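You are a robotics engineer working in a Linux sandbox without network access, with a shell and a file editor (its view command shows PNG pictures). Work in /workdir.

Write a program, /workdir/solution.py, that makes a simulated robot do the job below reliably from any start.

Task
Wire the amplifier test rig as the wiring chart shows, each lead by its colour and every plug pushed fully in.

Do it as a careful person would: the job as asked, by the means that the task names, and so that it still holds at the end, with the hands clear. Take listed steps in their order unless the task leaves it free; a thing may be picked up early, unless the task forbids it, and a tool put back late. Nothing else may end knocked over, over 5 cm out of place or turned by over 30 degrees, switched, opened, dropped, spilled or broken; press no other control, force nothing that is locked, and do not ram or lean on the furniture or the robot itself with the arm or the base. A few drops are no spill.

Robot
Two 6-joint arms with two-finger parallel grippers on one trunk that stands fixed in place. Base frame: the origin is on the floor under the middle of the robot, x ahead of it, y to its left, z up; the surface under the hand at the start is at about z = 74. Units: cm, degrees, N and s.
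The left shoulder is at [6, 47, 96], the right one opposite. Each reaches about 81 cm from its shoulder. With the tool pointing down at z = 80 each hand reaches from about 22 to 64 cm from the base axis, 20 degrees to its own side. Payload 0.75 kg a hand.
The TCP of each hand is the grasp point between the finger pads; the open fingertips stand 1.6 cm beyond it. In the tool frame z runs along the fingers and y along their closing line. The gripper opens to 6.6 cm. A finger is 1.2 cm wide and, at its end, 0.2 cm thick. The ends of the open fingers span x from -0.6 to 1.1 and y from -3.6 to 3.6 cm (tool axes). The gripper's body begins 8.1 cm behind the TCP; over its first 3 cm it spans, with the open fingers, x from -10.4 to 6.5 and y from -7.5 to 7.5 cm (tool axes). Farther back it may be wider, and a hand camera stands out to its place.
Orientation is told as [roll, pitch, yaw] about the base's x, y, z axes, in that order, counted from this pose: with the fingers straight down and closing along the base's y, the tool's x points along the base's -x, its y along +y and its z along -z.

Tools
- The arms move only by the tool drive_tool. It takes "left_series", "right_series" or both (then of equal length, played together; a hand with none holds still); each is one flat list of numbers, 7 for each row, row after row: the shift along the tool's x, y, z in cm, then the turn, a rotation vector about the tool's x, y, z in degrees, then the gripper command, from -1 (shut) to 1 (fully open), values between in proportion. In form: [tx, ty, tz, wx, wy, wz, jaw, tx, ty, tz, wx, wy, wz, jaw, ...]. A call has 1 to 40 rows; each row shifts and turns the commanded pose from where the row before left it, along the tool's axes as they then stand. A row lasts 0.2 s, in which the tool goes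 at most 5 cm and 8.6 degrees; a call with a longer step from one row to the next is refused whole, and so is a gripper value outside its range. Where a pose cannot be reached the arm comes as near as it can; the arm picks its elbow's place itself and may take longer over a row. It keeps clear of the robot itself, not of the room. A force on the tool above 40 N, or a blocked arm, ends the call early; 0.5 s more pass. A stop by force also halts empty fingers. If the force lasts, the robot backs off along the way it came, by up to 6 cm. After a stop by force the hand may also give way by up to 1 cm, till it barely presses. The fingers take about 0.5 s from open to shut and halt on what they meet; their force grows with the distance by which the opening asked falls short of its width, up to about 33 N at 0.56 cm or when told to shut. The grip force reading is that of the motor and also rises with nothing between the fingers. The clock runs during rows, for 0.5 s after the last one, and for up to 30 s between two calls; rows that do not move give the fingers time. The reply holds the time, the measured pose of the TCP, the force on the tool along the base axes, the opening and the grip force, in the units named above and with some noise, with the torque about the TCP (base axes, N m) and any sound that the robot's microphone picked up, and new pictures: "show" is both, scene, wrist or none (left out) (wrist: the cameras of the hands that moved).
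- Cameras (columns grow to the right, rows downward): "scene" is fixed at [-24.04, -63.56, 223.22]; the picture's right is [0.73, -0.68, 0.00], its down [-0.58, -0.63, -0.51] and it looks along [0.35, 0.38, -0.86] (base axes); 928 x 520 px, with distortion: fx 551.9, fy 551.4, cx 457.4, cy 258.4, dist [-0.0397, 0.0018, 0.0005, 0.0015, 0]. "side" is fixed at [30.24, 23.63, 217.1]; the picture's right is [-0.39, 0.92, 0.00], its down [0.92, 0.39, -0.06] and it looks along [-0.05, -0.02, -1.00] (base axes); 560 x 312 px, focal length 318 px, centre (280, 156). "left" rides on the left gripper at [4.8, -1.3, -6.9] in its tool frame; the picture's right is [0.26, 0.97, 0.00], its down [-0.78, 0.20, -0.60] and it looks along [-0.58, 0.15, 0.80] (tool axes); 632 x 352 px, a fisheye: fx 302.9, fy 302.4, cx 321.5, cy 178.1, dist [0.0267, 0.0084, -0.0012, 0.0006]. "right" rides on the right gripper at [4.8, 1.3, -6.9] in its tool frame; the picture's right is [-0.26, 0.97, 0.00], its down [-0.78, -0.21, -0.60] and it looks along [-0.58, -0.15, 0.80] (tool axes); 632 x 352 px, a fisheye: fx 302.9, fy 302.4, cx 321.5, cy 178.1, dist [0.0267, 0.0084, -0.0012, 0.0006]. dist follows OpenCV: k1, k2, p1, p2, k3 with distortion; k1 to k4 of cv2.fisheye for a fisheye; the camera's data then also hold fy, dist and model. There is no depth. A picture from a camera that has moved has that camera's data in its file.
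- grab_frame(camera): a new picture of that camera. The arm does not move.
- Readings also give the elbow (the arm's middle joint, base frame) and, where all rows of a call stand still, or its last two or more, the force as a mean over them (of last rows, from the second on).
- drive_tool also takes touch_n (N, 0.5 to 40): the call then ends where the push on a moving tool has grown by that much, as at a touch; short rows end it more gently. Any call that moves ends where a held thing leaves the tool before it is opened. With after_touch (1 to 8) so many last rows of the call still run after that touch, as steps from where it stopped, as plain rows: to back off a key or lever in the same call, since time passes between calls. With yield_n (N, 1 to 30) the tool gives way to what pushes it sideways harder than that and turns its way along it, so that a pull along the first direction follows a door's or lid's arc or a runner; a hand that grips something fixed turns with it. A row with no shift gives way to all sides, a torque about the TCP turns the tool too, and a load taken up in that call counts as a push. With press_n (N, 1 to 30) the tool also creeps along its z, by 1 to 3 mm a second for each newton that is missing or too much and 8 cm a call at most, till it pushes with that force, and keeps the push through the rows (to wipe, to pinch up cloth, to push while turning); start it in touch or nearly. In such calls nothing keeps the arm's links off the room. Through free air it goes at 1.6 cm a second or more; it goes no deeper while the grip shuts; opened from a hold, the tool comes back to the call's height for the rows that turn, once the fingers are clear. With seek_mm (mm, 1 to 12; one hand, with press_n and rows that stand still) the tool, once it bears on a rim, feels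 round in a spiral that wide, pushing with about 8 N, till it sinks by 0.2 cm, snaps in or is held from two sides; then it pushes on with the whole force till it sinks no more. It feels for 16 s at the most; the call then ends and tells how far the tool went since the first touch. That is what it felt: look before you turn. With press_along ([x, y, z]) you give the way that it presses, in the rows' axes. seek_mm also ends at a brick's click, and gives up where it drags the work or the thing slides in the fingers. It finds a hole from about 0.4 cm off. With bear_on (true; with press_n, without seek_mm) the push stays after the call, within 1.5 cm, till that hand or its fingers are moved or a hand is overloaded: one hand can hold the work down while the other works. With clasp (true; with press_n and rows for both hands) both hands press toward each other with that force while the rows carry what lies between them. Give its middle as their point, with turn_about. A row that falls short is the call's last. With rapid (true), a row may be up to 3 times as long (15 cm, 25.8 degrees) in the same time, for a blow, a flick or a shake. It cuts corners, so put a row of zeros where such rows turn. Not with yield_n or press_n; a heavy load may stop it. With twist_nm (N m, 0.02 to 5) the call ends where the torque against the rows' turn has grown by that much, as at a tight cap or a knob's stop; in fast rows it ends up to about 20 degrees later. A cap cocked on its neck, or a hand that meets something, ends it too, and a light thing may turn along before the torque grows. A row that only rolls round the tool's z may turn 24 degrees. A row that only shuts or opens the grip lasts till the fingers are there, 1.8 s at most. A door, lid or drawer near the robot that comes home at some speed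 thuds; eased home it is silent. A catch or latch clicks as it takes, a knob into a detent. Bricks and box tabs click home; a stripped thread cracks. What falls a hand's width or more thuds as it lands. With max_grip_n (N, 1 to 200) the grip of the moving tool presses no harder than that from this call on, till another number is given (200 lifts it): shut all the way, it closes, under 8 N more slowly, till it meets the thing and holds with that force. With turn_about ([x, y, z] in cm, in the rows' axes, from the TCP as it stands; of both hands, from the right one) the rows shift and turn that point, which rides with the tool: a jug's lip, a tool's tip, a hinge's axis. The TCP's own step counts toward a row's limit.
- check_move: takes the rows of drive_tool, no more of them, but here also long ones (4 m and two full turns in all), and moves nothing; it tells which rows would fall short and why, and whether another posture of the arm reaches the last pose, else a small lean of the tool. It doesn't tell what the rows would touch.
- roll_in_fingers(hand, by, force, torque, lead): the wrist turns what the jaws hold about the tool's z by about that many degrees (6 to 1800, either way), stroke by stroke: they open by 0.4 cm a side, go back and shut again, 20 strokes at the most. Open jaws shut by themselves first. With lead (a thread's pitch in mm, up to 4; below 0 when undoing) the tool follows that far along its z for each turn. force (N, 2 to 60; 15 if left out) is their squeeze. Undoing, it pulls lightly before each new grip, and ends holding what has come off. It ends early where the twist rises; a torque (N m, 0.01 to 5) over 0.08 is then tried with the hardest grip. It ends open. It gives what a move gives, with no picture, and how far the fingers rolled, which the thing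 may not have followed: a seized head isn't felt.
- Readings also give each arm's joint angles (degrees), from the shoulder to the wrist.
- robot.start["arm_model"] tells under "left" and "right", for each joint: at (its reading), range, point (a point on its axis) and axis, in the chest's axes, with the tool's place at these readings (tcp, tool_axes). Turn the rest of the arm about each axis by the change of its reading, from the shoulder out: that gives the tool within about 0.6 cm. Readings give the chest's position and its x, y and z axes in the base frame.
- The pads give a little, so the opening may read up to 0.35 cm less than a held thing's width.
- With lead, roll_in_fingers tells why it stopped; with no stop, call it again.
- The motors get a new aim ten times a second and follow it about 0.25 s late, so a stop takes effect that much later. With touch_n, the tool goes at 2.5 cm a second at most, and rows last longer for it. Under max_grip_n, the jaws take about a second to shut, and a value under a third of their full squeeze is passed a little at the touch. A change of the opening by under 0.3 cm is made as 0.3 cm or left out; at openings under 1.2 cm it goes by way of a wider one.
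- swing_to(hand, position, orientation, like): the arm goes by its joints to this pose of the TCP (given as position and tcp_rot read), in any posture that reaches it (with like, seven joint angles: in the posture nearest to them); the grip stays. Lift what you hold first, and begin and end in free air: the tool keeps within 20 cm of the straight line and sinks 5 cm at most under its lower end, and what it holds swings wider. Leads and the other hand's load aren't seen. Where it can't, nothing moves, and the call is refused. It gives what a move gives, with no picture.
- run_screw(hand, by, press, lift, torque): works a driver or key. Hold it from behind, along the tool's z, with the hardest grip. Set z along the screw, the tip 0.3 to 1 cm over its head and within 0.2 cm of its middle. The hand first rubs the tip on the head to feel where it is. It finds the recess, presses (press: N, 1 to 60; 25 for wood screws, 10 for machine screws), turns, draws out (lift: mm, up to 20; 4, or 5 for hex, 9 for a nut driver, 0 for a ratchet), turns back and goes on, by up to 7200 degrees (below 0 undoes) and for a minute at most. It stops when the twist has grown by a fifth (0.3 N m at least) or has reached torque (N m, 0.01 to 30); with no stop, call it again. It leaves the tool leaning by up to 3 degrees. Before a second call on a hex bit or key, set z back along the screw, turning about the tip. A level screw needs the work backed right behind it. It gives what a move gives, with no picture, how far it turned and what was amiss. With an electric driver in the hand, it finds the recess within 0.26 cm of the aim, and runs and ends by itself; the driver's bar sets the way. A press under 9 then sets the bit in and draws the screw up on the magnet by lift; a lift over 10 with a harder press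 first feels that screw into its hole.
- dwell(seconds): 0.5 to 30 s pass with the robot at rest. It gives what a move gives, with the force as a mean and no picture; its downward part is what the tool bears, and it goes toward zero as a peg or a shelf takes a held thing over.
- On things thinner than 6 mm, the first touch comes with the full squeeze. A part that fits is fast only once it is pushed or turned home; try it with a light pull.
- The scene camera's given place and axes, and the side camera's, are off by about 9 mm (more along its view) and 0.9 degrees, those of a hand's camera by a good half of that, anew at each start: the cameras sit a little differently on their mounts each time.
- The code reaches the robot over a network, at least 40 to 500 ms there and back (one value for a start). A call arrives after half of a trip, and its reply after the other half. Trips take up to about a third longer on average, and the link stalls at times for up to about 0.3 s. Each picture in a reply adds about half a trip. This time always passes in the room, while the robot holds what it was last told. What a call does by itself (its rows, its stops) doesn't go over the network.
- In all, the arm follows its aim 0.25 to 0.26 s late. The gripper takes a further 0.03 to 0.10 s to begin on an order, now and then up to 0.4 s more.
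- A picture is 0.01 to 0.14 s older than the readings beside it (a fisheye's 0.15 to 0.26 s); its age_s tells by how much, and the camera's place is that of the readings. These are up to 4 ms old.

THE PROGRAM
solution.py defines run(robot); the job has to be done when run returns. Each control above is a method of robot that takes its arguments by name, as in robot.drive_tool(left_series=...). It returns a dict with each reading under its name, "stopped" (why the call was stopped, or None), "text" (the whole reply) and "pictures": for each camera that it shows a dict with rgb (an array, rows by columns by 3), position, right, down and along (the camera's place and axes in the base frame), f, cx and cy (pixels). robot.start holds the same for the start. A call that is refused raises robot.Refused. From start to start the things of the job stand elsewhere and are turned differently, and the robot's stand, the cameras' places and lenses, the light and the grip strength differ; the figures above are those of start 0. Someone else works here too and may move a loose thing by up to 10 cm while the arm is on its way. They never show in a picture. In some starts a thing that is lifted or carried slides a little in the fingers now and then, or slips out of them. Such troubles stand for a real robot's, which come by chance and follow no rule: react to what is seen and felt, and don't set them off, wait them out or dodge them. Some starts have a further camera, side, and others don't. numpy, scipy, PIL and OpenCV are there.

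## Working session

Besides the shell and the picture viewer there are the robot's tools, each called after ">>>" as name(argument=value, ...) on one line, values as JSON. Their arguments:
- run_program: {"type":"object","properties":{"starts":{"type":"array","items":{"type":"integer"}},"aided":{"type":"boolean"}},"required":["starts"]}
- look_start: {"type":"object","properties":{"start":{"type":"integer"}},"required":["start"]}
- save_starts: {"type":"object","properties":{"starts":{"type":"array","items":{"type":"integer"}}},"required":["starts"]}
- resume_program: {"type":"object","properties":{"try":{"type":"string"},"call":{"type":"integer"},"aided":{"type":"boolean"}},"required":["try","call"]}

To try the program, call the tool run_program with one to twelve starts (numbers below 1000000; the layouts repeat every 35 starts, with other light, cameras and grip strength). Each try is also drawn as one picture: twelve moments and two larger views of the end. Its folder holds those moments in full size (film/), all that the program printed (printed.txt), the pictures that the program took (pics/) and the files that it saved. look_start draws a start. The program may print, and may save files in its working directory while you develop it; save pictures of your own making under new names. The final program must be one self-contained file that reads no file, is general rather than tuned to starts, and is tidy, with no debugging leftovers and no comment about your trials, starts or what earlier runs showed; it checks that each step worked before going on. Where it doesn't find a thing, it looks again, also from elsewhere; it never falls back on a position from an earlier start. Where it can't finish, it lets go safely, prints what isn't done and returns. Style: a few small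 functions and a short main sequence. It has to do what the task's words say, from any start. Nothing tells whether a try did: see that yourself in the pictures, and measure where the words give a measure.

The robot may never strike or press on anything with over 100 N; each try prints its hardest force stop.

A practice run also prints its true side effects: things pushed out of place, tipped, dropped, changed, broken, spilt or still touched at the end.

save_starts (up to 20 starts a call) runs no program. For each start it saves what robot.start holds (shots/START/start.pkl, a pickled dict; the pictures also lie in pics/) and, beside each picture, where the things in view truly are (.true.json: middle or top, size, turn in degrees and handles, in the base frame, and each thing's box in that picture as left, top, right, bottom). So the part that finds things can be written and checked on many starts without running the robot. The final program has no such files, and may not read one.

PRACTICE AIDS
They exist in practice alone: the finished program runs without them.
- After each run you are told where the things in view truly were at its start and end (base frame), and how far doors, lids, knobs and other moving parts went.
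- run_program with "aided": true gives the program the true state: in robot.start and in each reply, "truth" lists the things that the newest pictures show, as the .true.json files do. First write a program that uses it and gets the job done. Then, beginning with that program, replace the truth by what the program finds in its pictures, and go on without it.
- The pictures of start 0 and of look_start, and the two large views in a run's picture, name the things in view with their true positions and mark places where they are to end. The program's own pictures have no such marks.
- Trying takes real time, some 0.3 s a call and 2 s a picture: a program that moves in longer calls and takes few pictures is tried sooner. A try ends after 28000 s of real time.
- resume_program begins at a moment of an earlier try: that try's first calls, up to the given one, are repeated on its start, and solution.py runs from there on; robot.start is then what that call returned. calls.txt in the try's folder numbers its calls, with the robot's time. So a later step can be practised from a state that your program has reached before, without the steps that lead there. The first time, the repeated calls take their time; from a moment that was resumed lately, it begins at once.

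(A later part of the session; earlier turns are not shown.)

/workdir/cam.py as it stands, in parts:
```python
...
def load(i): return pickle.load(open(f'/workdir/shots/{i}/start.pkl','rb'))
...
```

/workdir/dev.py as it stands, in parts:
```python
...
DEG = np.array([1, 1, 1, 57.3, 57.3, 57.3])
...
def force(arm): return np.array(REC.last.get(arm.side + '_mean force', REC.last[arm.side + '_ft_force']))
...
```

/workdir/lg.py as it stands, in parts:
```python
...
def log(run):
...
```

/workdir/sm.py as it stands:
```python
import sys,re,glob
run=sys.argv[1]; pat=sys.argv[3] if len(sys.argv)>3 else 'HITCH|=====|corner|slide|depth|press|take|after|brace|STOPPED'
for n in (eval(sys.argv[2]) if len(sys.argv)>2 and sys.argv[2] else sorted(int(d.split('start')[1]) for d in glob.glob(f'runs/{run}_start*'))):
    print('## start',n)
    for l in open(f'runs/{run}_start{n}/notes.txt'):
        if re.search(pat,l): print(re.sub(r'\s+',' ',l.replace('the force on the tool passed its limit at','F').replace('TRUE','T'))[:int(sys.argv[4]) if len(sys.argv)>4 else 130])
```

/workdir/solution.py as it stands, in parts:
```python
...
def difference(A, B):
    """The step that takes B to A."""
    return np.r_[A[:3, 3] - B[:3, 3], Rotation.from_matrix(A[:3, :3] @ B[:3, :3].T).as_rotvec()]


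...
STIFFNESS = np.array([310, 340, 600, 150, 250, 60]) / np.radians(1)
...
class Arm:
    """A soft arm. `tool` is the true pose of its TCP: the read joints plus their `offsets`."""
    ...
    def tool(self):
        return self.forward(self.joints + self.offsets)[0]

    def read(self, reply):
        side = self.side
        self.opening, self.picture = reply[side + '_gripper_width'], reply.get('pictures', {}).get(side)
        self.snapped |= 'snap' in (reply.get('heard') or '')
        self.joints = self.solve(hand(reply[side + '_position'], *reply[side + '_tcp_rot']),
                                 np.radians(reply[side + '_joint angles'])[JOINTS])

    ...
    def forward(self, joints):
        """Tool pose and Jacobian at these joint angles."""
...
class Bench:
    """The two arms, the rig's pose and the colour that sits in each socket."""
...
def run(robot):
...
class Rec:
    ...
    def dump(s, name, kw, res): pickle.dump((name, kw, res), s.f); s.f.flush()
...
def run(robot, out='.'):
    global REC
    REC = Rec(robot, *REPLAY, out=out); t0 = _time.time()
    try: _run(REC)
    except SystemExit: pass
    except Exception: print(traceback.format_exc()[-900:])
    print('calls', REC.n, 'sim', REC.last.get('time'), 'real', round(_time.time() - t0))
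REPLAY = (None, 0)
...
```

View /workdir/v/a.png

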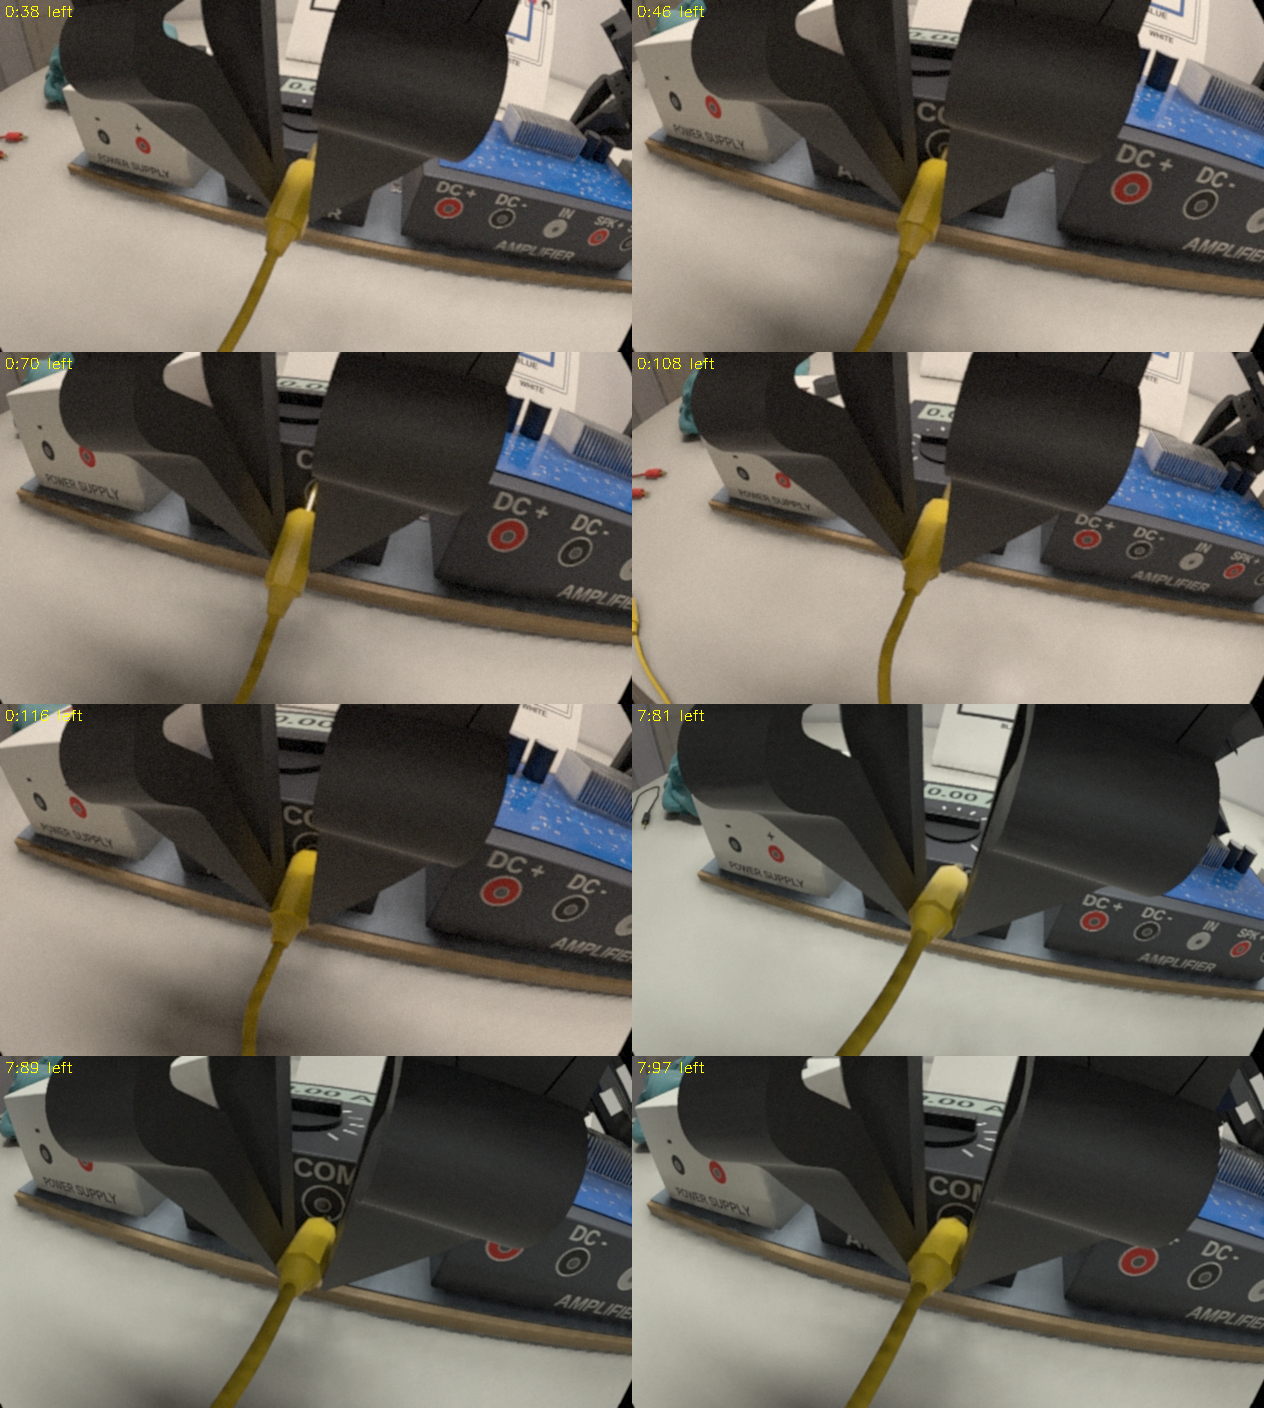

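```bash
cd /workdir && f(){ sed -n "/^$2 /,/^$3 /p" runs/036_start$1/notes.txt | grep -E "move|bear|STOP|slide" | sed 's/  */ /g; s/the force on the tool passed its limit at/F/' | cut -c1-170; }; f 7 114 122; echo; f 7 157 163; f 7 185 190; echo; f 13 218 224; echo; f 33 300 306; f 33 429 437
```

```text
114 t200 move l [33.8 45.1 93.5 -0.1 6. 0. ] err [-0.24 0.09 -0.46 -0.13 1.01 0.02] w 6.60 F [10. -1. -3.] lag [-0. 1.6 0.1 0. -0.3 -0. ] v 4 
114 t200 move r [ 33.9 -45.3 93.5 -0.4 5.7 0. ] err [-0.14 -0.3 -0.48 -0.42 0.68 0.06] w 0.00 F [12. 1. -3.] lag [-0. 1.6 0.1 0.1 -0.6 0.1] v 4 
115 t202 move l [ 32.8 25.8 86.8 1.3 -14.1 0.4] err [-0.35 0.59 -0.76 1.28 0.94 -0.53] w 0.00 F [-8. 9. 2.] lag [-0.5 0.1 0.6 0.3 0.3 -0.9] v 4 
115 t202 move r [ 34.5 -43. 87.4 -0.3 -14.6 1.3] err [-0.12 -0.2 -0.2 -0.25 0.35 -0.02] w 0.00 F [10. 0. -0.] lag [-0.5 1.2 -0.1 0.3 0.3 -0.4] v 4 
116 t203 move l [ 33.1 25.3 84. 0.6 -14.8 0.8] err [-0.03 0.16 -0.23 0.57 0.19 -0.27] w 0.00 F [ 2. -2. 7.] lag [-0.3 -0.1 -0.2 0.2 0.4 -0.4] v 4 
116 t203 move r [ 34.3 -42.9 83.8 -0.4 -14.3 1.7] err [-0.33 -0.08 -0.38 -0.38 0.73 0.37] w 0.00 F [ 2. -0. 6.] lag [-0.2 -0.1 0. 0.1 0.3 -0.3] v 4 
117 t204 move l [ 32.9 25.3 81.4 0.5 -14.5 0.5] err [-0.21 0.12 -0.23 0.5 0.54 -0.6 ] w 0.00 F [ 3. -2. 6.] lag [-0.2 -0.2 -0.2 0.9 0.5 -1.2] v 4 
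117 t204 move r [ 34.3 -43.2 81.1 -0.4 -14.3 1.3] err [-0.3 -0.36 -0.46 -0.39 0.71 -0.04] w 0.00 F [ 2. -1. 6.] lag [-0.3 0.1 0.1 -0. -0. -0.3] v 4 
118 t205 move l [ 34.1 25.4 81.3 0.7 -15.1 0.4] err [ 0.06 0.17 -0.34 0.66 -0.06 -0.64] w 0.00 F [-8. 8. 2.] lag [ 0.1 0.1 0.6 -0.2 0.1 0.4] v 0.50 
118 t205 move r [ 35.3 -42.8 81.2 -0. -14.2 1.2] err [-0.2 -0. -0.4 -0.04 0.79 -0.06] w 0.00 F [-9. -1. 2.] lag [-0.2 0.2 0.6 -0.3 -0.3 0.2] v 0.50 
119 t207 move l [ 37.4 25.2 81.5 -0. -14.8 -0.1] err [ 0.05 0.01 -0.05 -0.05 0.22 -0.13] w 0.00 F [-14. 9. 1.] lag [ 0.4 0.4 0.8 0.5 0.4 -0.3] v 0.70 P
119 t207 move r [ 37. -42.6 81.7 0.2 -14.5 -0.2] err [-0.35 0.18 0.08 0.21 0.5 -0.1 ] w 0.00 F [-18. -1. 6.] lag [ 0.1 -0. 1.3 0.4 0.8 0. ] v 0.70 P
120 t208 move l [ 35.8 25.2 81.1 0.7 -14.2 -0.6] err [-0.22 0. -0.53 0.73 0.77 -0.41] w 0.00 F [10. -9. -5.] lag [-0. 2.2 -0.5 0.7 0.4 -0.7] v 1.50 
120 t208 move r [ 35.8 -42.9 81.3 -0.3 -14.6 0.2] err [-0.16 -0.11 -0.29 -0.3 0.43 0.1 ] w 0.00 F [10. -0. -7.] lag [-0.3 1.5 -0.2 -0.1 0.2 0.1] v 1.50 
121 t210 move l [ 36. 25.4 87.1 0.3 -13.8 0.1] err [-0.29 0.12 -0.52 0.33 1.16 0.22] w 0.00 F [-1. 0. -9.] lag [ 0.1 2. 0.7 0.3 -0. -0.1] v 4 
121 t210 move r [ 36.2 -42.7 87.3 -0.1 -14.4 -0.1] err [-0.1 0.02 -0.3 -0.07 0.57 -0.16] w 0.00 F [ 1. 1. -10.] lag [ 0.3 1.6 0.6 -0.6 -0.3 0.6] v 4 
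122 t212 move l [34.6 15.1 91.5 0.4 0.8 -0.5] err [-0.4 -0.17 -0.51 0.4 0.77 -0.46] w 6.57 F [-9. 11. -2.] lag [ 0.2 0.2 0.7 -0.2 -0.2 0.1] v 4 

157 t287 move l [33.7 45.1 93.4 0.4 5.7 0. ] err [-0.29 0.06 -0.6 0.39 0.72 -0. ] w 6.57 F [12. -2. -1.] lag [ 0.4 1.4 0.5 0.2 -0.8 0.6] v 4 
157 t287 move r [ 33.8 -45.2 93.7 -0.5 6. 0.3] err [-0.23 -0.2 -0.33 -0.53 0.98 0.32] w 0.00 F [11. 2. -2.] lag [ 0.2 1.5 -0.1 -0. -0. 0.2] v 4 
158 t289 move l [ 32.6 25. 86.7 1.1 -14. -0. ] err [-0.44 0.64 -0.9 1.02 1.03 -0.17] w 0.00 F [-8. 9. 1.] lag [-0.5 0.1 0.9 0.5 -0.1 -0.7] v 4 
158 t289 move r [ 33.2 -43.8 87.2 -0.4 -14.3 0.8] err [-0.28 -0.17 -0.35 -0.4 0.71 0.27] w 0.00 F [11. -0. -2.] lag [-0.4 1.4 0. 0.2 0.3 -0.5] v 4 
159 t290 move l [ 33. 24.4 83.7 0.5 -14.9 0.4] err [-0.07 0.02 -0.48 0.51 0.08 0.15] w 0.00 F [ 3. -2. 7.] lag [ 0. 0.3 -0.2 -0.3 0. 0.8] v 4 
159 t290 move r [ 33.2 -43.7 83.7 -0.3 -14.2 0.6] err [-0.29 -0.05 -0.49 -0.32 0.76 0.14] w 0.00 F [ 1. -0. 6.] lag [-0.1 0.2 0. -0. -0. 0.1] v 4 
160 t291 move l [ 33. 24.5 81.2 0.4 -14.6 0.5] err [-0.04 0.13 -0.41 0.43 0.44 0.22] w 0.00 F [ 1. -4. 6.] lag [ 0.2 0.2 -0.4 0.5 0.3 -0.2] v 4 
160 t291 move r [ 33.1 -43.8 81.1 -0.3 -14.4 0.6] err [-0.36 -0.15 -0.48 -0.32 0.64 0.14] w 0.00 F [2. 1. 6.] lag [ 0.2 0.1 0.2 -0.2 -0.2 0.1] v 4 
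161 t292 move l [ 33.7 24.4 81.1 -0.1 -14.3 0.9] err [-0.2 0.03 -0.54 -0.09 0.66 0.47] w 0.00 F [-8. 7. 3.] lag [0.2 0.3 0.6 0.1 0. 0.4] v 0.50 
161 t292 move r [ 34.2 -43.7 81.3 0. -14.2 0.2] err [-0.19 -0.09 -0.32 0.03 0.83 -0.19] w 0.00 F [-9. 0. 2.] lag [ 0. 0. 0.5 0. -0.1 -0.2] v 0.50 
162 t294 STOPPED stopped in row 7 (right hand): F 40 N (the readings are from after the stop); the commanded pose is now the me
162 t294 HITCH the arm was stopped @ connect>slide_rig>shove>move>drive
163 t296 move l [ 36.1 24.4 87.2 -0.6 -14.7 0. ] err [-0.27 0.14 0.23 -0.46 0.36 -0.17] w 0.00 F [-2. 1. -9.] lag [-0.2 0.6 1.1 0.5 -0.2 -0.8] v 4 
185 t341 move l [ 33.8 24.6 86.7 1.2 -13.9 -1.3] err [-0.64 0.63 -0.86 1.14 1.11 0.04] w 0.00 F [-8. 9. 1.] lag [-0.2 -0.1 1. 0.4 0.2 -0.1] v 4 
185 t341 move r [ 33. -44.1 87.3 -0.2 -14.4 -0.8] err [-0.17 -0.08 -0.28 -0.23 0.64 0.2 ] w 0.00 F [10. -1. -1.] lag [-0.3 1.4 -0.2 0.4 0.4 -0.5] v 4 
186 t342 move l [ 34.4 24.3 83.7 0.6 -14.8 -1.4] err [-0.08 0.29 -0.49 0.57 0.18 -0.14] w 0.00 F [ 3. -3. 7.] lag [ 0.1 0.1 0.1 -0.1 -0.1 -0. ] v 4 
186 t342 move r [ 32.8 -43.9 83.9 -0.1 -14.4 -1. ] err [-0.39 0.04 -0.34 -0.06 0.59 0.1 ] w 0.00 F [ 2. -1. 6.] lag [-0.1 -0.3 0.2 0.5 0.1 -0.2] v 4 
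187 t343 move l [ 34.2 24.1 81.2 0.5 -14.3 -1.4] err [-0.25 0.12 -0.41 0.52 0.66 -0.18] w 0.00 F [ 3. -2. 6.] lag [-0.2 0.1 -0.2 0.8 0.4 -0.7] v 4 
187 t343 move r [ 33. -44.1 81.3 -0.2 -14.5 -0.9] err [-0.2 -0.11 -0.25 -0.17 0.49 0.17] w 0.00 F [2. 1. 6.] lag [ 0.1 -0.2 -0.1 0.4 0.2 -0.6] v 4 
188 t345 move l [ 35.3 24.2 81.2 0.6 -14.7 -2.1] err [-0.02 0.16 -0.42 0.64 0.26 -0.83] w 0.00 F [-10. 9. 2.] lag [ 0.1 0.2 0.5 0.5 0.3 -0.4] v 0.50 
188 t345 move r [ 33.8 -44. 81.3 -0. -14.2 -1.5] err [-0.25 -0.05 -0.3 0.01 0.76 -0.41] w 0.00 F [-9. -1. 1.] lag [ 0.2 -0.1 0.7 -0.4 -0.1 0.5] v 0.50 
189 t347 STOPPED stopped in row 6 (right hand): F 40 N (the readings are from after the stop); the commanded pose is now the me
189 t347 HITCH the arm was stopped @ connect>slide_rig>shove>move>drive
190 t348 move l [ 36.4 23.9 86.9 -0.1 -14.9 -0.4] err [-0.28 -0.08 -0.07 -0.23 0.35 0.2 ] w 0.00 F [ -2. 2. -10.] lag [ 0.2 1.3 0.9 -0. -0.3 0.4] v 4 

218 t430 move l [33.5 45.1 93.3 0.5 6.8 -0.3] err [-0.52 0.08 -0.66 0.46 1.79 -0.39] w 6.58 F [ 1. -2. -8.] lag [0.4 1.8 0.3 0.1 0.1 0.2] v 4 
218 t430 move r [ 33.9 -44.9 93.9 -0.2 6. 0.2] err [-0.11 0.09 -0.09 -0.23 1. 0.2 ] w 0.00 F [13. 2. -2.] lag [ 0.5 1.5 -0.6 0.3 0.5 0.5] v 4 
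219 t431 move l [ 33.9 29.7 87.2 0.7 -14.3 0. ] err [-0.01 0.01 -0.39 0.66 0.75 -0.39] w 0.00 F [-0. 2. 6.] lag [-0.3 0.4 -0.7 0.6 0.6 -0.9] v 4 
219 t431 move r [ 34.6 -38.2 87.8 0.1 -15.5 0.7] err [-0. 0.1 0.21 0.13 -0.52 0.09] w 0.00 F [ 5. -0. 4.] lag [-0. 0.5 -0.1 0.3 0.2 0. ] v 4 
220 t433 move l [ 33.8 29.6 84. 0.8 -14.6 0.2] err [-0.09 -0.15 -0.22 0.81 0.42 -0.17] w 0.00 F [ 2. -1. 6.] lag [ 0.3 0.2 -0.8 -0. 1.1 0.4] v 4 
220 t433 move r [ 34.5 -38.3 83.7 -0.2 -14.4 1. ] err [-0.17 -0.06 -0.47 -0.17 0.57 0.31] w 0.00 F [1. 1. 6.] lag [ 0.2 0.2 -0.1 0.6 -0.2 -0.7] v 4 
221 t434 move l [ 33.7 29.7 81.4 0.5 -14.3 0.3] err [-0.26 -0.05 -0.16 0.51 0.71 -0.2 ] w 0.00 F [ 1. -2. 6.] lag [ 0.6 -0.2 -0.5 1. 1. -0.7] v 4 
221 t434 move r [ 34.4 -38.3 81.2 0. -14.3 1. ] err [-0.27 -0.04 -0.39 -0. 0.66 0.41] w 0.00 F [2. 1. 6.] lag [-0.4 0. -0. 1.3 -0. -1.5] v 4 
222 t436 move l [ 34.5 29.7 81.3 0.7 -14.4 0.1] err [-0.33 -0.02 -0.33 0.68 0.62 -0.35] w 0.00 F [-13. 8. 5.] lag [ 0.7 -0. 0.6 0.6 0.7 0.5] v 0.50 
222 t436 move r [ 34.9 -38.4 81.1 -0.6 -13.5 0.3] err [-0.69 -0.14 -0.52 -0.59 1.48 -0.46] w 0.00 F [-25. -3. 12.] lag [0.6 0. 1.1 0.2 0.4 0.5] v 0.50 
223 t438 STOPPED stopped in row 5 (right hand): F 40 N (the readings are from after the stop); the commanded pose is now the me
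223 t438 HITCH the arm was stopped @ connect>slide_rig>shove>move>drive
224 t439 move l [ 36. 29.7 87.1 0.1 -14.8 -0.1] err [-0.15 0.03 0.06 -0.42 0.09 -0.04] w 0.00 F [ 0. -1. -9.] lag [-0.1 0.8 1. 0.1 -0.5 -0.2] v 4 

300 t548 move l [33.9 45.3 93.7 0.2 5.8 -0. ] err [-0.07 0.29 -0.26 0.24 0.78 -0.05] w 0.00 F [12. -1. -2.] lag [-0.2 1.5 -0.3 0.3 -0. -0.1] v 4 
300 t548 move r [ 33.6 -45.1 93.6 -0.2 6.4 0.2] err [-0.36 -0.13 -0.4 -0.24 1.42 0.2 ] w 6.55 F [ 7. 1. -3.] lag [ 0.2 1.6 -0. 0.3 0.2 0.1] v 4 
301 t551 move r [ 35. -21.4 87.2 -0.5 -14.8 -1.4] err [-0.16 -0.12 -0.42 -0.52 0.25 -0.05] w 0.00 F [ -7. -10. 2.] lag [-0.1 0. 0.9 0.2 0.2 0.2] v 4 
302 t552 move r [ 35.1 -21.5 83.8 -0.5 -14.8 -1.3] err [-0.05 -0.23 -0.43 -0.48 0.17 -0.01] w 0.00 F [1. 3. 6.] lag [ 0.2 0.1 0. 0.1 0. -0. ] v 4 
303 t553 move r [ 35. -21.4 81.2 -0.6 -14.8 -1.2] err [-0.09 -0.08 -0.4 -0.62 0.21 0.11] w 0.00 F [3. 2. 6.] lag [-0.1 0.2 -0.4 0.1 0.4 0.1] v 4 
304 t554 move r [ 35.3 -21.5 81. -0.5 -13.9 -1.4] err [-0.72 -0.21 -0.56 -0.48 1.12 -0.05] w 0.00 F [-23. -16. 9.] lag [ 0.6 -0.1 1.3 0.2 0.5 0.1] v 0.50 
305 t556 STOPPED stopped in row 6 (right hand): F 40 N (the readings are from after the stop); the commanded pose is now the me
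305 t556 HITCH the arm was stopped @ connect>slide_rig>shove>move>drive
306 t557 move r [ 36.5 -21.2 87. -0.2 -13.6 -1. ] err [-0.3 -0.14 0.04 0. 0.31 -0.2 ] w 0.00 F [ 0. -2. -8.] lag [ 0.1 1.1 1.1 -0.2 -0.1 0.4] v 4 
429 t781 move l [33.8 45.1 93.6 0.3 5.8 -0.2] err [-0.18 0.15 -0.45 0.33 0.78 -0.27] w 0.00 F [11. -1. -2.] lag [ 0.2 1.5 0.1 0.2 -0.4 0.1] v 4 
429 t781 move r [ 33.4 -45.2 93.2 -0.4 7.1 0.4] err [-0.64 -0.21 -0.79 -0.44 2.11 0.41] w 6.59 F [ -1. 0. -10.] lag [ 0.2 1.9 0.5 0.1 0.1 -0. ] v 4 
430 t784 move l [ 35.2 47.2 87.5 0.2 -14.7 0.3] err [-0.03 0.12 -0.14 0.19 0.29 -0.08] w 0.00 F [ 8. -1. 0.] lag [ 0.2 1.3 -0.3 -0.2 0.3 0.2] v 4 
430 t784 move r [ 35.7 -21.1 87.1 -0.7 -14.7 0.7] err [-0.08 -0.17 -0.47 -0.68 0.33 0.13] w 0.00 F [ -8. -10. 1.] lag [-0.2 0.1 0.8 0.2 0.3 -0.2] v 4 
431 t785 move l [ 35.1 47.2 83.8 0. -14.2 -0.2] err [-0.21 0.04 -0.36 0.04 0.81 -0.6 ] w 0.00 F [1. 1. 7.] lag [-0.5 0.1 -0.2 0.4 0.4 -0.8] v 4 
431 t785 move r [ 35.7 -21. 83.9 -0.9 -14.7 1.1] err [-0.09 -0.09 -0.35 -0.83 0.27 0.43] w 0.00 F [2. 2. 6.] lag [-0.1 0.1 -0.4 0.1 0.6 -0.4] v 4 
432 t786 move l [ 35.1 47.1 81.3 0.1 -14.5 0.1] err [-0.2 0.02 -0.34 0.08 0.49 -0.32] w 0.00 F [2. 1. 6.] lag [-0.3 -0. -0.1 0.6 0. -0.7] v 4 
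432 t786 move r [ 35.7 -21.1 81.2 -0.8 -14.8 0.5] err [-0.04 -0.23 -0.45 -0.79 0.21 -0.1 ] w 0.00 F [1. 3. 5.] lag [ 0.3 0.2 -0.3 -0.2 0.4 0.3] v 4 
433 t788 move l [ 35.9 47.1 81.2 0.2 -14.2 0.1] err [-0.24 -0.01 -0.44 0.18 0.79 -0.29] w 0.00 F [-11. 2. 3.] lag [-0.1 0.2 0.7 0.1 -0.4 -0.1] v 0.50 
433 t788 move r [ 35.9 -21.2 80.9 -0.8 -13.7 0.4] err [-0.75 -0.32 -0.68 -0.77 1.32 -0.18] w 0.00 F [-22. -16. 8.] lag [0.6 0.1 1.2 0.2 0.8 0.2] v 0.50 
434 t790 move l [ 39.1 47. 81.8 -0.3 -15.2 -0.1] err [ 0.14 -0.15 0.17 -0.26 -0.2 -0.15] w 0.00 F [-14. -2. 3.] lag [-0. 0.3 0.9 0.7 0.2 -0.8] v 0.70 P
434 t790 move r [ 39.3 -20.6 81.7 0.5 -15.4 -0.1] err [ 0.35 0.26 0.08 0.45 -0.35 0.06] w 0.00 F [-18. -7. 8.] lag [0.9 0.5 0.9 0.6 0.7 0. ] v 0.70 P
435 t791 move l [ 37.4 47.2 81.1 -0.1 -14.2 0.3] err [-0.22 0.1 -0.53 -0.06 0.79 0.28] w 0.00 F [11. -1. -6.] lag [ 0. 2. -0.2 0.2 0.1 -0.2] v 1.50 
435 t791 move r [ 37.6 -20.9 81. -0.6 -14.6 0.4] err [-0.05 0.01 -0.61 -0.55 0.43 0.28] w 0.00 F [10. 10. -5.] lag [-0.2 2.4 -0.4 0.4 0.3 -0.4] v 1.50 
436 t792 move l [ 37.8 47.2 87.3 -0.1 -14.1 0.1] err [-0.15 0.05 -0.32 -0.07 0.9 0.09] w 0.00 F [ -0. -1. -10.] lag [-0.3 1.7 0.5 0.1 0.1 -0.2] v 4 
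436 t792 move r [ 37.6 -21. 87. -0.6 -13.8 0.2] err [-0.3 -0.12 -0.61 -0.63 1.15 0.07] w 0.00 F [-2. -1. -9.] lag [ 0.3 2.3 0.6 0.1 0.1 -0.2] v 4 
437 t794 move l [36.5 37.3 91.4 0.3 0.9 0.3] err [-0.16 0.18 -0.55 0.25 0.9 0.32] w 6.59 F [-10. 3. -2.] lag [-0.4 0.2 0.9 -0.1 -0.4 -0.2] v 4 
```

```bash
cd /workdir && cat lg.py && cat > t11.py <<'E'
from lg import *
import numpy as np,sys
np.set_printoptions(precision=2,suppress=True,linewidth=200)
def show(n,a,b,s):
    L=log(f'runs/036_start{n}'); print('#',n)
    for i in range(a,b+1):
        nm,kw,r=L[i]
        if 'left_position' not in r: continue
        o='right' if s=='left' else 'left'
        print(i,[k[0] for k in kw if 'series' in k],r[s+'_position'],r[s+'_tcp_rot'],'F',np.round(r.get(s+'_mean force',r[s+'_ft_force'])),'w',r[s+'_gripper_width'],'| o',r[o+'_position'],np.round(r.get(o+'_mean force',r[o+'_ft_force'])),r.get('heard') or '')
show(33,374,390,'right'); show(33,461,476,'right'); show(0,147,160,'left')
E
python t11.py
```

```text
import pickle, glob, numpy as np, cv2
def log(run):
    d=glob.glob(f'/workdir/runs/{run:03d}_*')[0] if isinstance(run,int) else run
    out=[]
    with open(d+'/log.pkl','rb') as f:
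        while True:
            try: out.append(pickle.load(f))
            except EOFError: break
    return out
# 33
374 ['r'] [34.51, 11.63, 79.34] [41.2, -11.9, -9.3] F [-12. -19.   6.] w 1.04 | o [50.94, 25.6, 80.5] [10.  1. 28.] 
375 ['r'] [35.08, 11.62, 79.34] [41.3, -12.0, -9.3] F [-14. -17.   8.] w 1.04 | o [50.95, 25.6, 80.5] [12.  0. 26.] 
376 ['l'] [35.1, 11.64, 79.34] [41.3, -11.9, -9.4] F [-13. -17.   7.] w 1.04 | o [50.95, 25.6, 80.5] [16. -2. 25.] 
377 ['r'] [35.23, 11.59, 79.35] [41.3, -12.1, -9.1] F [-10.   7.  -3.] w 1.04 | o [50.96, 25.59, 80.52] [15. -3. 26.] 
378 ['r'] [35.34, 11.53, 79.35] [41.2, -12.3, -9.0] F [-22.  -2.  -3.] w 1.04 | o [50.97, 25.59, 80.52] [15. -3. 25.] 
379 ['r'] [35.36, 11.52, 79.35] [41.1, -12.5, -8.8] F [-24.  -1.  -3.] w 1.04 | o [50.97, 25.58, 80.53] [15. -3. 25.] 
380 ['r'] [35.49, 11.54, 79.42] [41.1, -12.8, -9.0] F [-21.   5.  -4.] w 1.04 | o [50.98, 25.58, 80.53] [15. -4. 25.] 
381 ['r'] [35.52, 11.54, 79.42] [41.1, -13.0, -8.8] F [-31.  -7.  -5.] w 1.04 | o [50.98, 25.59, 80.53] [15. -3. 26.] 
382 ['r'] [35.55, 11.52, 79.41] [41.1, -13.1, -8.7] F [-33.  -9.  -3.] w 1.04 | o [50.98, 25.59, 80.53] [15. -3. 26.] 
383 ['l'] [35.58, 11.52, 79.41] [41.1, -13.1, -8.7] F [-31.  -8.  -4.] w 1.04 | o [50.98, 25.59, 80.53] [15. -3. 25.] 
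384 ['r'] [35.64, 11.51, 79.42] [40.9, -13.0, -8.6] F [-4. -5. -3.] w 1.04 | o [50.91, 25.58, 80.51] [11. -1. 28.] snap
385 ['r'] [35.66, 11.49, 79.42] [40.8, -13.2, -8.6] F [ 0. -0. -1.] w 1.92 | o [50.9, 25.6, 80.51] [12. -2. 26.] 
386 ['r'] [32.9, 11.29, 78.58] [40.4, -11.7, -9.2] F [11. 18. -8.] w 1.92 | o [50.9, 25.6, 80.51] [13. -2. 26.] 
387 ['r'] [33.68, 11.69, 79.38] [41.8, -12.2, -9.5] F [ -8. -16.   6.] w 1.92 | o [50.9, 25.6, 80.51] [12. -2. 25.] 
388 ['r'] [33.7, 11.72, 79.39] [41.9, -12.3, -9.3] F [ -7. -11.   5.] w 0.63 | o [50.91, 25.6, 80.51] [13. -2. 26.] 
389 ['r'] [33.7, 11.71, 79.37] [41.9, -12.1, -9.5] F [ 3.  6. -1.] w 0.63 | o [50.91, 25.6, 80.51] [13. -2. 25.] 
390 ['r'] [33.69, 11.72, 79.39] [41.8, -12.4, -9.1] F [ 1.  3. -2.] w 1.92 | o [50.91, 25.6, 80.51] [13. -2. 26.] 
# 33
461 ['r'] [36.17, 8.43, 79.46] [31.4, -13.7, -6.7] F [-12. -17.   4.] w 1.04 | o [51.83, 17.84, 80.25] [13. -1. 26.] 
462 ['r'] [36.89, 8.44, 79.46] [31.0, -13.7, -6.5] F [-15. -18.   3.] w 1.04 | o [51.83, 17.84, 80.25] [14. -2. 25.] 
463 ['l'] [36.9, 8.44, 79.46] [31.0, -13.6, -6.6] F [-15. -17.   3.] w 1.04 | o [51.83, 17.84, 80.25] [19. -4. 25.] 
464 ['r'] [37.11, 8.38, 79.5] [31.2, -13.6, -6.5] F [-9.  8. -3.] w 1.04 | o [51.84, 17.83, 80.27] [19. -4. 24.] 
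465 ['r'] [37.25, 8.37, 79.51] [31.3, -13.6, -6.4] F [-17.   4.  -3.] w 1.04 | o [51.83, 17.83, 80.26] [17. -3. 21.] 
466 ['r'] [37.29, 8.36, 79.52] [31.3, -13.7, -6.2] F [-26.  -4.  -4.] w 1.04 | o [51.84, 17.83, 80.26] [16. -3. 23.] 
467 ['r'] [37.34, 8.35, 79.51] [31.3, -13.8, -6.4] F [-21.   7.  -4.] w 1.04 | o [51.85, 17.82, 80.27] [16. -3. 22.] 
468 ['r'] [37.36, 8.35, 79.52] [31.2, -13.9, -6.3] F [-35. -12.  -6.] w 1.04 | o [51.85, 17.82, 80.27] [16. -2. 24.] 
469 ['r'] [37.37, 8.35, 79.51] [31.2, -14.1, -6.1] F [-28.   4.  -4.] w 1.04 | o [51.85, 17.83, 80.26] [17. -4. 22.] 
470 ['l'] [37.4, 8.36, 79.51] [31.2, -14.1, -6.1] F [-26.   4.  -5.] w 1.04 | o [51.85, 17.8, 80.28] [21. -5. 24.] 
471 ['r'] [37.51, 8.36, 79.51] [31.5, -14.1, -6.2] F [ 3.  6. -4.] w 1.04 | o [51.81, 17.81, 80.26] [17. -3. 26.] snap
472 ['r'] [37.5, 8.35, 79.51] [31.4, -14.1, -6.1] F [-4. -7. -0.] w 1.92 | o [51.81, 17.82, 80.26] [17. -3. 25.] 
473 ['r'] [34.92, 8.07, 78.6] [30.1, -13.6, -6.3] F [11. 18. -7.] w 1.92 | o [51.8, 17.82, 80.26] [17. -2. 24.] 
474 ['r'] [35.58, 8.51, 79.68] [30.9, -13.5, -6.4] F [-3. -4. -8.] w 1.92 | o [51.8, 17.82, 80.26] [18. -2. 25.] 
475 ['r'] [35.61, 8.46, 79.68] [30.8, -13.5, -6.2] F [ 0.  2. -2.] w 0.59 | o [51.81, 17.83, 80.27] [17. -3. 25.] 
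476 ['r'] [35.6, 8.44, 79.67] [30.8, -13.3, -6.1] F [4. 8. 0.] w 0.59 | o [51.8, 17.83, 80.27] [16. -2. 24.] 
# 0
147 ['l'] [35.99, 13.31, 79.29] [-0.5, -0.6, -0.7] F [-26.  18.   6.] w 1.02 | o [50.94, 1.29, 80.22] [15.  4. 26.] 
148 ['r'] [36.02, 13.32, 79.26] [-0.5, -0.6, -0.7] F [-25.  17.   6.] w 1.02 | o [50.95, 1.28, 80.22] [14.  2. 25.] 
149 ['l'] [36.71, 13.5, 79.31] [-0.6, -1.5, -1.1] F [-11.   2.  -4.] w 1.02 | o [50.94, 1.3, 80.23] [11. -0. 28.] 
150 ['l'] [36.94, 13.53, 79.35] [-0.8, -1.7, -1.3] F [-22.   4.  -4.] w 1.02 | o [50.95, 1.29, 80.23] [13.  1. 26.] 
151 ['l'] [37.1, 13.54, 79.4] [-0.9, -1.8, -1.5] F [-30.   8.  -3.] w 1.02 | o [50.96, 1.29, 80.23] [13.  4. 25.] 
152 ['l'] [37.4, 13.52, 79.49] [-1.1, -2.2, -1.3] F [-31.   6.  -5.] w 1.02 | o [50.97, 1.28, 80.22] [17.  4. 24.] 
153 ['l'] [37.38, 13.5, 79.48] [-1.1, -2.1, -1.2] F [ 2. -2.  3.] w 1.02 | o [50.95, 1.32, 80.28] [4. 3. 1.] 
154 ['r'] [37.3, 13.48, 79.45] [-1.1, -2.1, -1.3] F [ 2. -3.  2.] w 1.02 | o [50.94, 1.29, 80.22] [20. 10. 17.] snap
155 ['l'] [37.3, 13.48, 79.46] [-1.1, -2.1, -1.2] F [ 1. -2. -3.] w 1.02 | o [50.94, 1.29, 80.23] [20. 10. 17.] 
156 ['l'] [37.38, 13.44, 79.51] [-1.2, -2.3, -1.5] F [ 2. -3. -3.] w 1.92 | o [50.93, 1.29, 80.23] [20. 11. 16.] 
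157 ['l'] [35.04, 13.35, 79.56] [-1.1, -2.0, -1.5] F [ 11. -12.  -6.] w 1.92 | o [50.93, 1.28, 80.23] [19. 10. 16.] 
158 ['l'] [35.68, 13.4, 79.67] [-1.7, -2.5, -0.9] F [-8.  8.  1.] w 1.92 | o [50.93, 1.28, 80.23] [18. 11. 15.] 
159 ['l'] [35.71, 13.36, 79.69] [-1.7, -2.6, -0.9] F [-9.  9.  0.] w 1.02 | o [50.94, 1.28, 80.24] [19. 10. 16.] 
160 ['l'] [35.71, 13.36, 79.69] [-1.7, -2.6, -0.9] F [ 2. -2. -2.] w 1.02 | o [50.93, 1.28, 80.24] [18. 11. 15.] 
```

```bash
cd /workdir && cat replay.py lib.py exp.py | head -60; python sm.py 036 "[33,0]" "brace " 150; python - <<'E'
import pickle,json,glob,numpy as np
out=[]
for n in range(35):
    f=glob.glob(f'/workdir/shots/{n}/pics/*scene*.true.json') or glob.glob(f'/workdir/shots/{n}/*scene*.true.json')
    T=json.load(open(f[0])); T=T if isinstance(T,list) else T.get('things',T)
    if n==0: print([t['name'] for t in T])
E
ls *.pkl
```

```text
"""replay.py FOLDER [CALL]: run src offline against a log -> /tmp/rp/notes.txt"""
import sys,glob,os
os.makedirs('/tmp/rp',exist_ok=True)
exec(''.join(open(f).read() for f in sorted(glob.glob('/workdir/src/*.py')))+open('/workdir/dev.py').read())
REPLAY=('/workdir/runs/'+sys.argv[1],int(sys.argv[2]) if len(sys.argv)>2 else 10**6)
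run(None,'/tmp/rp')
import glob,pickle,numpy as np
src=''.join(open(f).read() for f in sorted(glob.glob('/workdir/src/*.py')))
exec(src)
def note(*a): pass
DEG = np.array([1, 1, 1, 57.3, 57.3, 57.3])
np.set_printoptions(precision=2, suppress=True, linewidth=250)
class Fake:
    Refused=ValueError
    def __init__(s,n): s.start=pickle.load(open(f'/workdir/shots/{n}/start.pkl','rb'))
_survey = survey
def survey(bench):
    global CHART
    _survey(bench)
    order = ['black', 'green', 'red'] if bench.home[1, 3] > 0 else ['white', 'yellow', 'black']
    CHART = {c: CHART[c] for c in order}
_press = press_home
def press_home(arm, way):
    if REC.n < 70: return _press(arm, way)
    T0, q0 = arm.tool, arm.joints
    J = arm.forward(q0 + arm.offsets)[1]
    step = np.linalg.lstsq(J * np.repeat([1, 4], 3)[:, None] * (1, 0, 0, 1, 1, 1), np.r_[way, 0, 0, 0], .01)[0]
    with suppress(Hitch):
        for d, push in ((.1, 8), (.2, 12), (.3, 15), (.4, 18), (.5, 21), (.6, 24), (.7, 27), (.8, 30), (.9, 33)):
            if not arm.snapped:
                drive({arm: q0 + d * step + J[:3].T @ way * push / STIFFNESS}, .5)
                note('X', d, push, arm.snapped, difference(arm.tool, T0) * DEG, 'F', force(arm).round(), force(arm.other).round(), np.degrees(arm.joints - q0))
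    raise SystemExit
## start 33
24 t65 brace -14.20 [-0.25 0.13 0.44] [11. 2. 34.] 71.44 
57 t128 brace -14.20 [-0.31 0.04 0.42] [23. 14. 23.] 71.44 
101 t199 brace -14.20 [-0.31 -0.03 0.44] [20. 10. 21.] 71.86 
130 t248 brace -14.20 [-0.49 -0.01 0.49] [18. 8. 20.] 72.29 
206 t383 brace -14.20 [-0.25 0.05 0.4 ] [11. 2. 29.] 74.46 
234 t432 brace -14.20 [-0.37 0.04 0.34] [18. 6. 31.] 74.49 
269 t494 brace -8.45 [-0.01 0.58 -0.97] [ 4. 6. 24.] 79.84 
315 t573 brace 14.53 [-0.06 0.14 0.36] [ 8. 0. 33.] 109.92 
355 t645 brace 11.71 [ 0.06 0.24 -0.16] [ 9. 0. 28.] 107.46 
400 t728 brace -15.82 [-0.12 0.65 -1.13] [ 3. 7. 21.] 64.08 
443 t807 brace 2.73 [ 0.09 0.28 -0.29] [12. -1. 24.] 98.05 
487 t889 brace -10.69 [-0.14 0.23 -0.55] [ 5. 2. 24.] 75.37 
549 t994 brace 0.49 [-0.05 0.18 -0.45] [ 5. -0. 22.] 97.85 
576 t1057 brace 16.42 [-0.06 -0.08 0.34] [ 2. -0. 34.] 111.84 
## start 0
24 t66 brace -7.45 [ 0.19 -0.18 -0.25] [11. 1. 23.] 68.02 
94 t192 brace -5.22 [ 0.16 -0.13 -0.27] [ 1. -9. 23.] 64.82 
125 t241 brace -5.22 [ 0.29 -0.11 -0.29] [ 8. -2. 25.] 64.81 
166 t306 brace -5.22 [ 0.4 -0.13 -0.3 ] [19. 10. 17.] 65.27 
194 t353 brace -5.22 [ 0.29 -0.06 -0.31] [15. 5. 17.] 65.30 
269 t482 brace -5.22 [ 0.21 -0.3 -0.23] [ 4. -5. 21.] 65.07 
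['patch lead', 'banana plug', 'banana plug', 'patch lead', 'banana plug', 'banana plug', 'patch lead', 'banana plug', 'banana plug', 'patch lead', 'jack plug', 'jack plug', 'patch lead', 'banana plug', 'banana plug', 'patch lead']
a1.pkl
a2.pkl
a5.pkl
b3.pkl
b6.pkl
ba.pkl
c1.pkl
c3.pkl
cal.pkl
cal2.pkl
mounts.pkl
```

```bash
cd /workdir
cat > st.py <<'E'
"""st.py FOLDER CALL: replay that run's own solution.py offline and pickle the bench at the first press_home/any hook after CALL"""
import sys,os,pickle
os.makedirs('/tmp/rp',exist_ok=True)
exec(open(f'/workdir/runs/{sys.argv[1]}/solution.py').read())
N=int(sys.argv[2]); REPLAY=('/workdir/runs/'+sys.argv[1],N+1)
_B=Bench.__init__
def _init(self,robot):
    global BENCH; BENCH=self; _B(self,robot)
Bench.__init__=_init
_d=drive
def drive(*a,**k):
    if REC.n>=N:
        S={'rig':BENCH.rig,'home':BENCH.home,'plugged':BENCH.plugged,'arms':[{k:v for k,v in vars(a).items() if k not in('robot','other')} for a in BENCH.arms],'n':REC.n}
        pickle.dump(S,open(f'/workdir/states/{sys.argv[1]}_{N}.pkl','wb')); print('saved',REC.n); raise SystemExit
    return _d(*a,**k)
run(None,'/tmp/rp')
E
mkdir -p states; time python st.py 036_start33 151; python st.py 036_start33 78; python st.py 036_start0 215; python st.py 036_start0 149; ls states
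```

```text
saved 151
calls 151 sim 281.5 real 10
saved 78
calls 78 sim 160.8 real 9
saved 215
calls 215 sim 386.9 real 14
saved 149
calls 149 sim 275.2 real 13
036_start0_149.pkl
036_start0_215.pkl
036_start33_151.pkl
036_start33_78.pkl
real	0m10.496s
user	0m10.406s
sys	0m0.524s
```

```bash
cd /workdir && cat > xq.py <<'E'
def restore(robot, name):
    S = pickle.load(open(f'/workdir/states/{name}.pkl', 'rb'))
    bench = Bench.__new__(Bench); bench.rig, bench.home, bench.plugged = S['rig'], S['home'], S['plugged']
    bench.arms = [Arm.__new__(Arm) for _ in range(2)]
    for a, d, o in zip(bench.arms, S['arms'], bench.arms[::-1]): vars(a).update(d); a.robot, a.other = robot, o
    return bench
def cmd(arm, F, extra=(0, 0, 0), base=None):
    q = arm.joints if base is None else base
    T, J = arm.forward(q)
    return q - arm.lag.mean(0) + J.T @ np.r_[F, np.cross(18.5 * T[:3, 2], extra)] / STIFFNESS
def trial(bench, arm, steps, speed=.5):
    """steps: (push, down, extra, H, N)"""
    way, T0, B0 = bench.rig[:3, 0], arm.tool, arm.other.tool
    for push, down, extra, H, N in steps:
        c = {arm: cmd(arm, push * way + down * arm.tool[:3, 2], extra * way)}
        if N is not None: c[arm.other] = cmd(arm.other, -H * way - (0, 0, N))
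        try: drive(c, speed)
        except Hitch: print('stop', REC.last['stopped'][:40])
        print((push, down, extra, H, N), 'SNAP' * arm.snapped, (difference(arm.tool, T0) * DEG)[[0, 1, 2, 4]], force(arm).round(), '| brace', difference(arm.other.tool, B0)[:3], force(arm.other).round())
        if arm.snapped or (arm.tool - T0)[:3, 3] @ way > 1.3 or arm.adrift: break
def _run(robot):
    L = open('/workdir/queue.txt').read().strip().split('\n'); open('/workdir/queue.txt', 'w').write('\n'.join(L[1:]))
    name, code = L[0].split(' ', 1); bench = restore(robot, name); l, r = bench.arms
    exec(code, globals(), locals())
E
cat > xb.py <<'E'
import glob,sys
src=''.join(open(f).read() for f in sorted(glob.glob('/workdir/src/*.py')))+open('/workdir/dev.py').read()+'REPLAY=(None,0)\nLIMIT=(9999,40)\n'+''.join(open(f).read() for f in ['/workdir/xq.py']+sys.argv[1:])
open('/workdir/solution.py','w').write(src); compile(src,'s','exec')
E
python xb.py; cat > queue.txt <<'E'
036_start33_151 trial(bench,l,[(p,9,0,0,None) for p in (17,20,23,26,29,32,35)])
036_start33_151 trial(bench,l,[(p,16,0,0,None) for p in (14,17,20,23,26,29,32)])
036_start33_151 trial(bench,l,[(20,8,e,0,None) for e in (0,4,8,12,16,20,25)])
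E
```

```text
(no output)
```

>>> resume_program(try="runs/036_start33", call=151, aided=true)

```text
start 33: the program ran to its end; ended at 288 s after 5 calls; force stops 1, the hardest at 40 N; side effects: rig red lead b is still touched; rig is still touched; picture: runs/037_start33/film.png
truly, at the start (base frame, cm): patch lead middle [34.2, 90.7, 74.2]; banana plug middle [32.7, 79.4, 74.6], turned -178.0 degrees; banana plug middle [36.5, 79.5, 74.6], turned -178.0 degrees; patch lead middle [40.3, 76.8, 74.2]; banana plug middle [34.2, 67.2, 74.6], turned 157.0 degrees; banana plug middle [37.7, 65.7, 74.6], turned 157.0 degrees; patch lead middle [51.5, 87.6, 74.2]; banana plug middle [46.1, 77.5, 74.6], turned 161.0 degrees; banana plug middle [49.7, 76.3, 74.6], turned 161.0 degrees; patch lead middle [30.2, -57.1, 74.2]; jack plug middle [28.4, -46.0, 74.6], turned 0.0 degrees; jack plug middle [32.2, -46.0, 74.6], turned 0.0 degrees; patch lead middle [40.9, -61.7, 74.4]; banana plug middle [34.1, -52.8, 74.6], turned 24.0 degrees; banana plug middle [37.4, -50.8, 74.6], turned 22.0 degrees; patch lead middle [43.3, -61.5, 74.4]
truly, at the end (base frame, cm): patch lead middle [29.3, 35.4, 76.3]; banana plug middle [39.4, 39.6, 78.3], turned -91.0 degrees; banana plug middle [39.3, 30.3, 78.3], turned -90.0 degrees; patch lead middle [28.8, 22.9, 76.3]; banana plug middle [39.1, 26.3, 78.3], turned -91.0 degrees; banana plug middle [39.0, 18.9, 78.3], turned -91.0 degrees; patch lead middle [51.5, 87.6, 74.2]; banana plug middle [46.1, 77.5, 74.6], turned 161.0 degrees; banana plug middle [49.7, 76.3, 74.6], turned 161.0 degrees; patch lead middle [30.2, -57.1, 74.2]; jack plug middle [28.4, -46.0, 74.6], turned 0.0 degrees;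 jack plug middle [32.2, -46.0, 74.6], turned 0.0 degrees; patch lead middle [40.9, -61.7, 74.4]; banana plug middle [34.1, -52.8, 74.6], turned 24.0 degrees; banana plug middle [37.4, -50.8, 74.6], turned 22.0 degrees; patch lead middle [43.3, -61.5, 74.4]
(17, 9, 0, 0, None)  [ 0.01  0.01 -0.02  0.  ] [-20.   3.   6.] | brace [ 0.    0.01 -0.01] [17.  8. 18.]
(20, 9, 0, 0, None)  [ 0.06  0.01 -0.05  0.1 ] [-19.   1.   6.] | brace [ 0.01 -0.   -0.01] [18.  8. 18.]
(23, 9, 0, 0, None)  [ 0.14 -0.02 -0.04  0.  ] [-29.   7.   4.] | brace [ 0.01 -0.   -0.01] [17.  8. 19.]
(26, 9, 0, 0, None)  [ 0.31 -0.02 -0.03 -0.09] [-29.   5.   2.] | brace [ 0.02 -0.   -0.01] [16.  5. 20.]
(29, 9, 0, 0, None) SNAP [ 0.55 -0.01 -0.04 -0.39] [-28.   2.   2.] | brace [ 0.02 -0.   -0.01] [17.  8. 18.]
calls 5 sim 287.4 real 23
```

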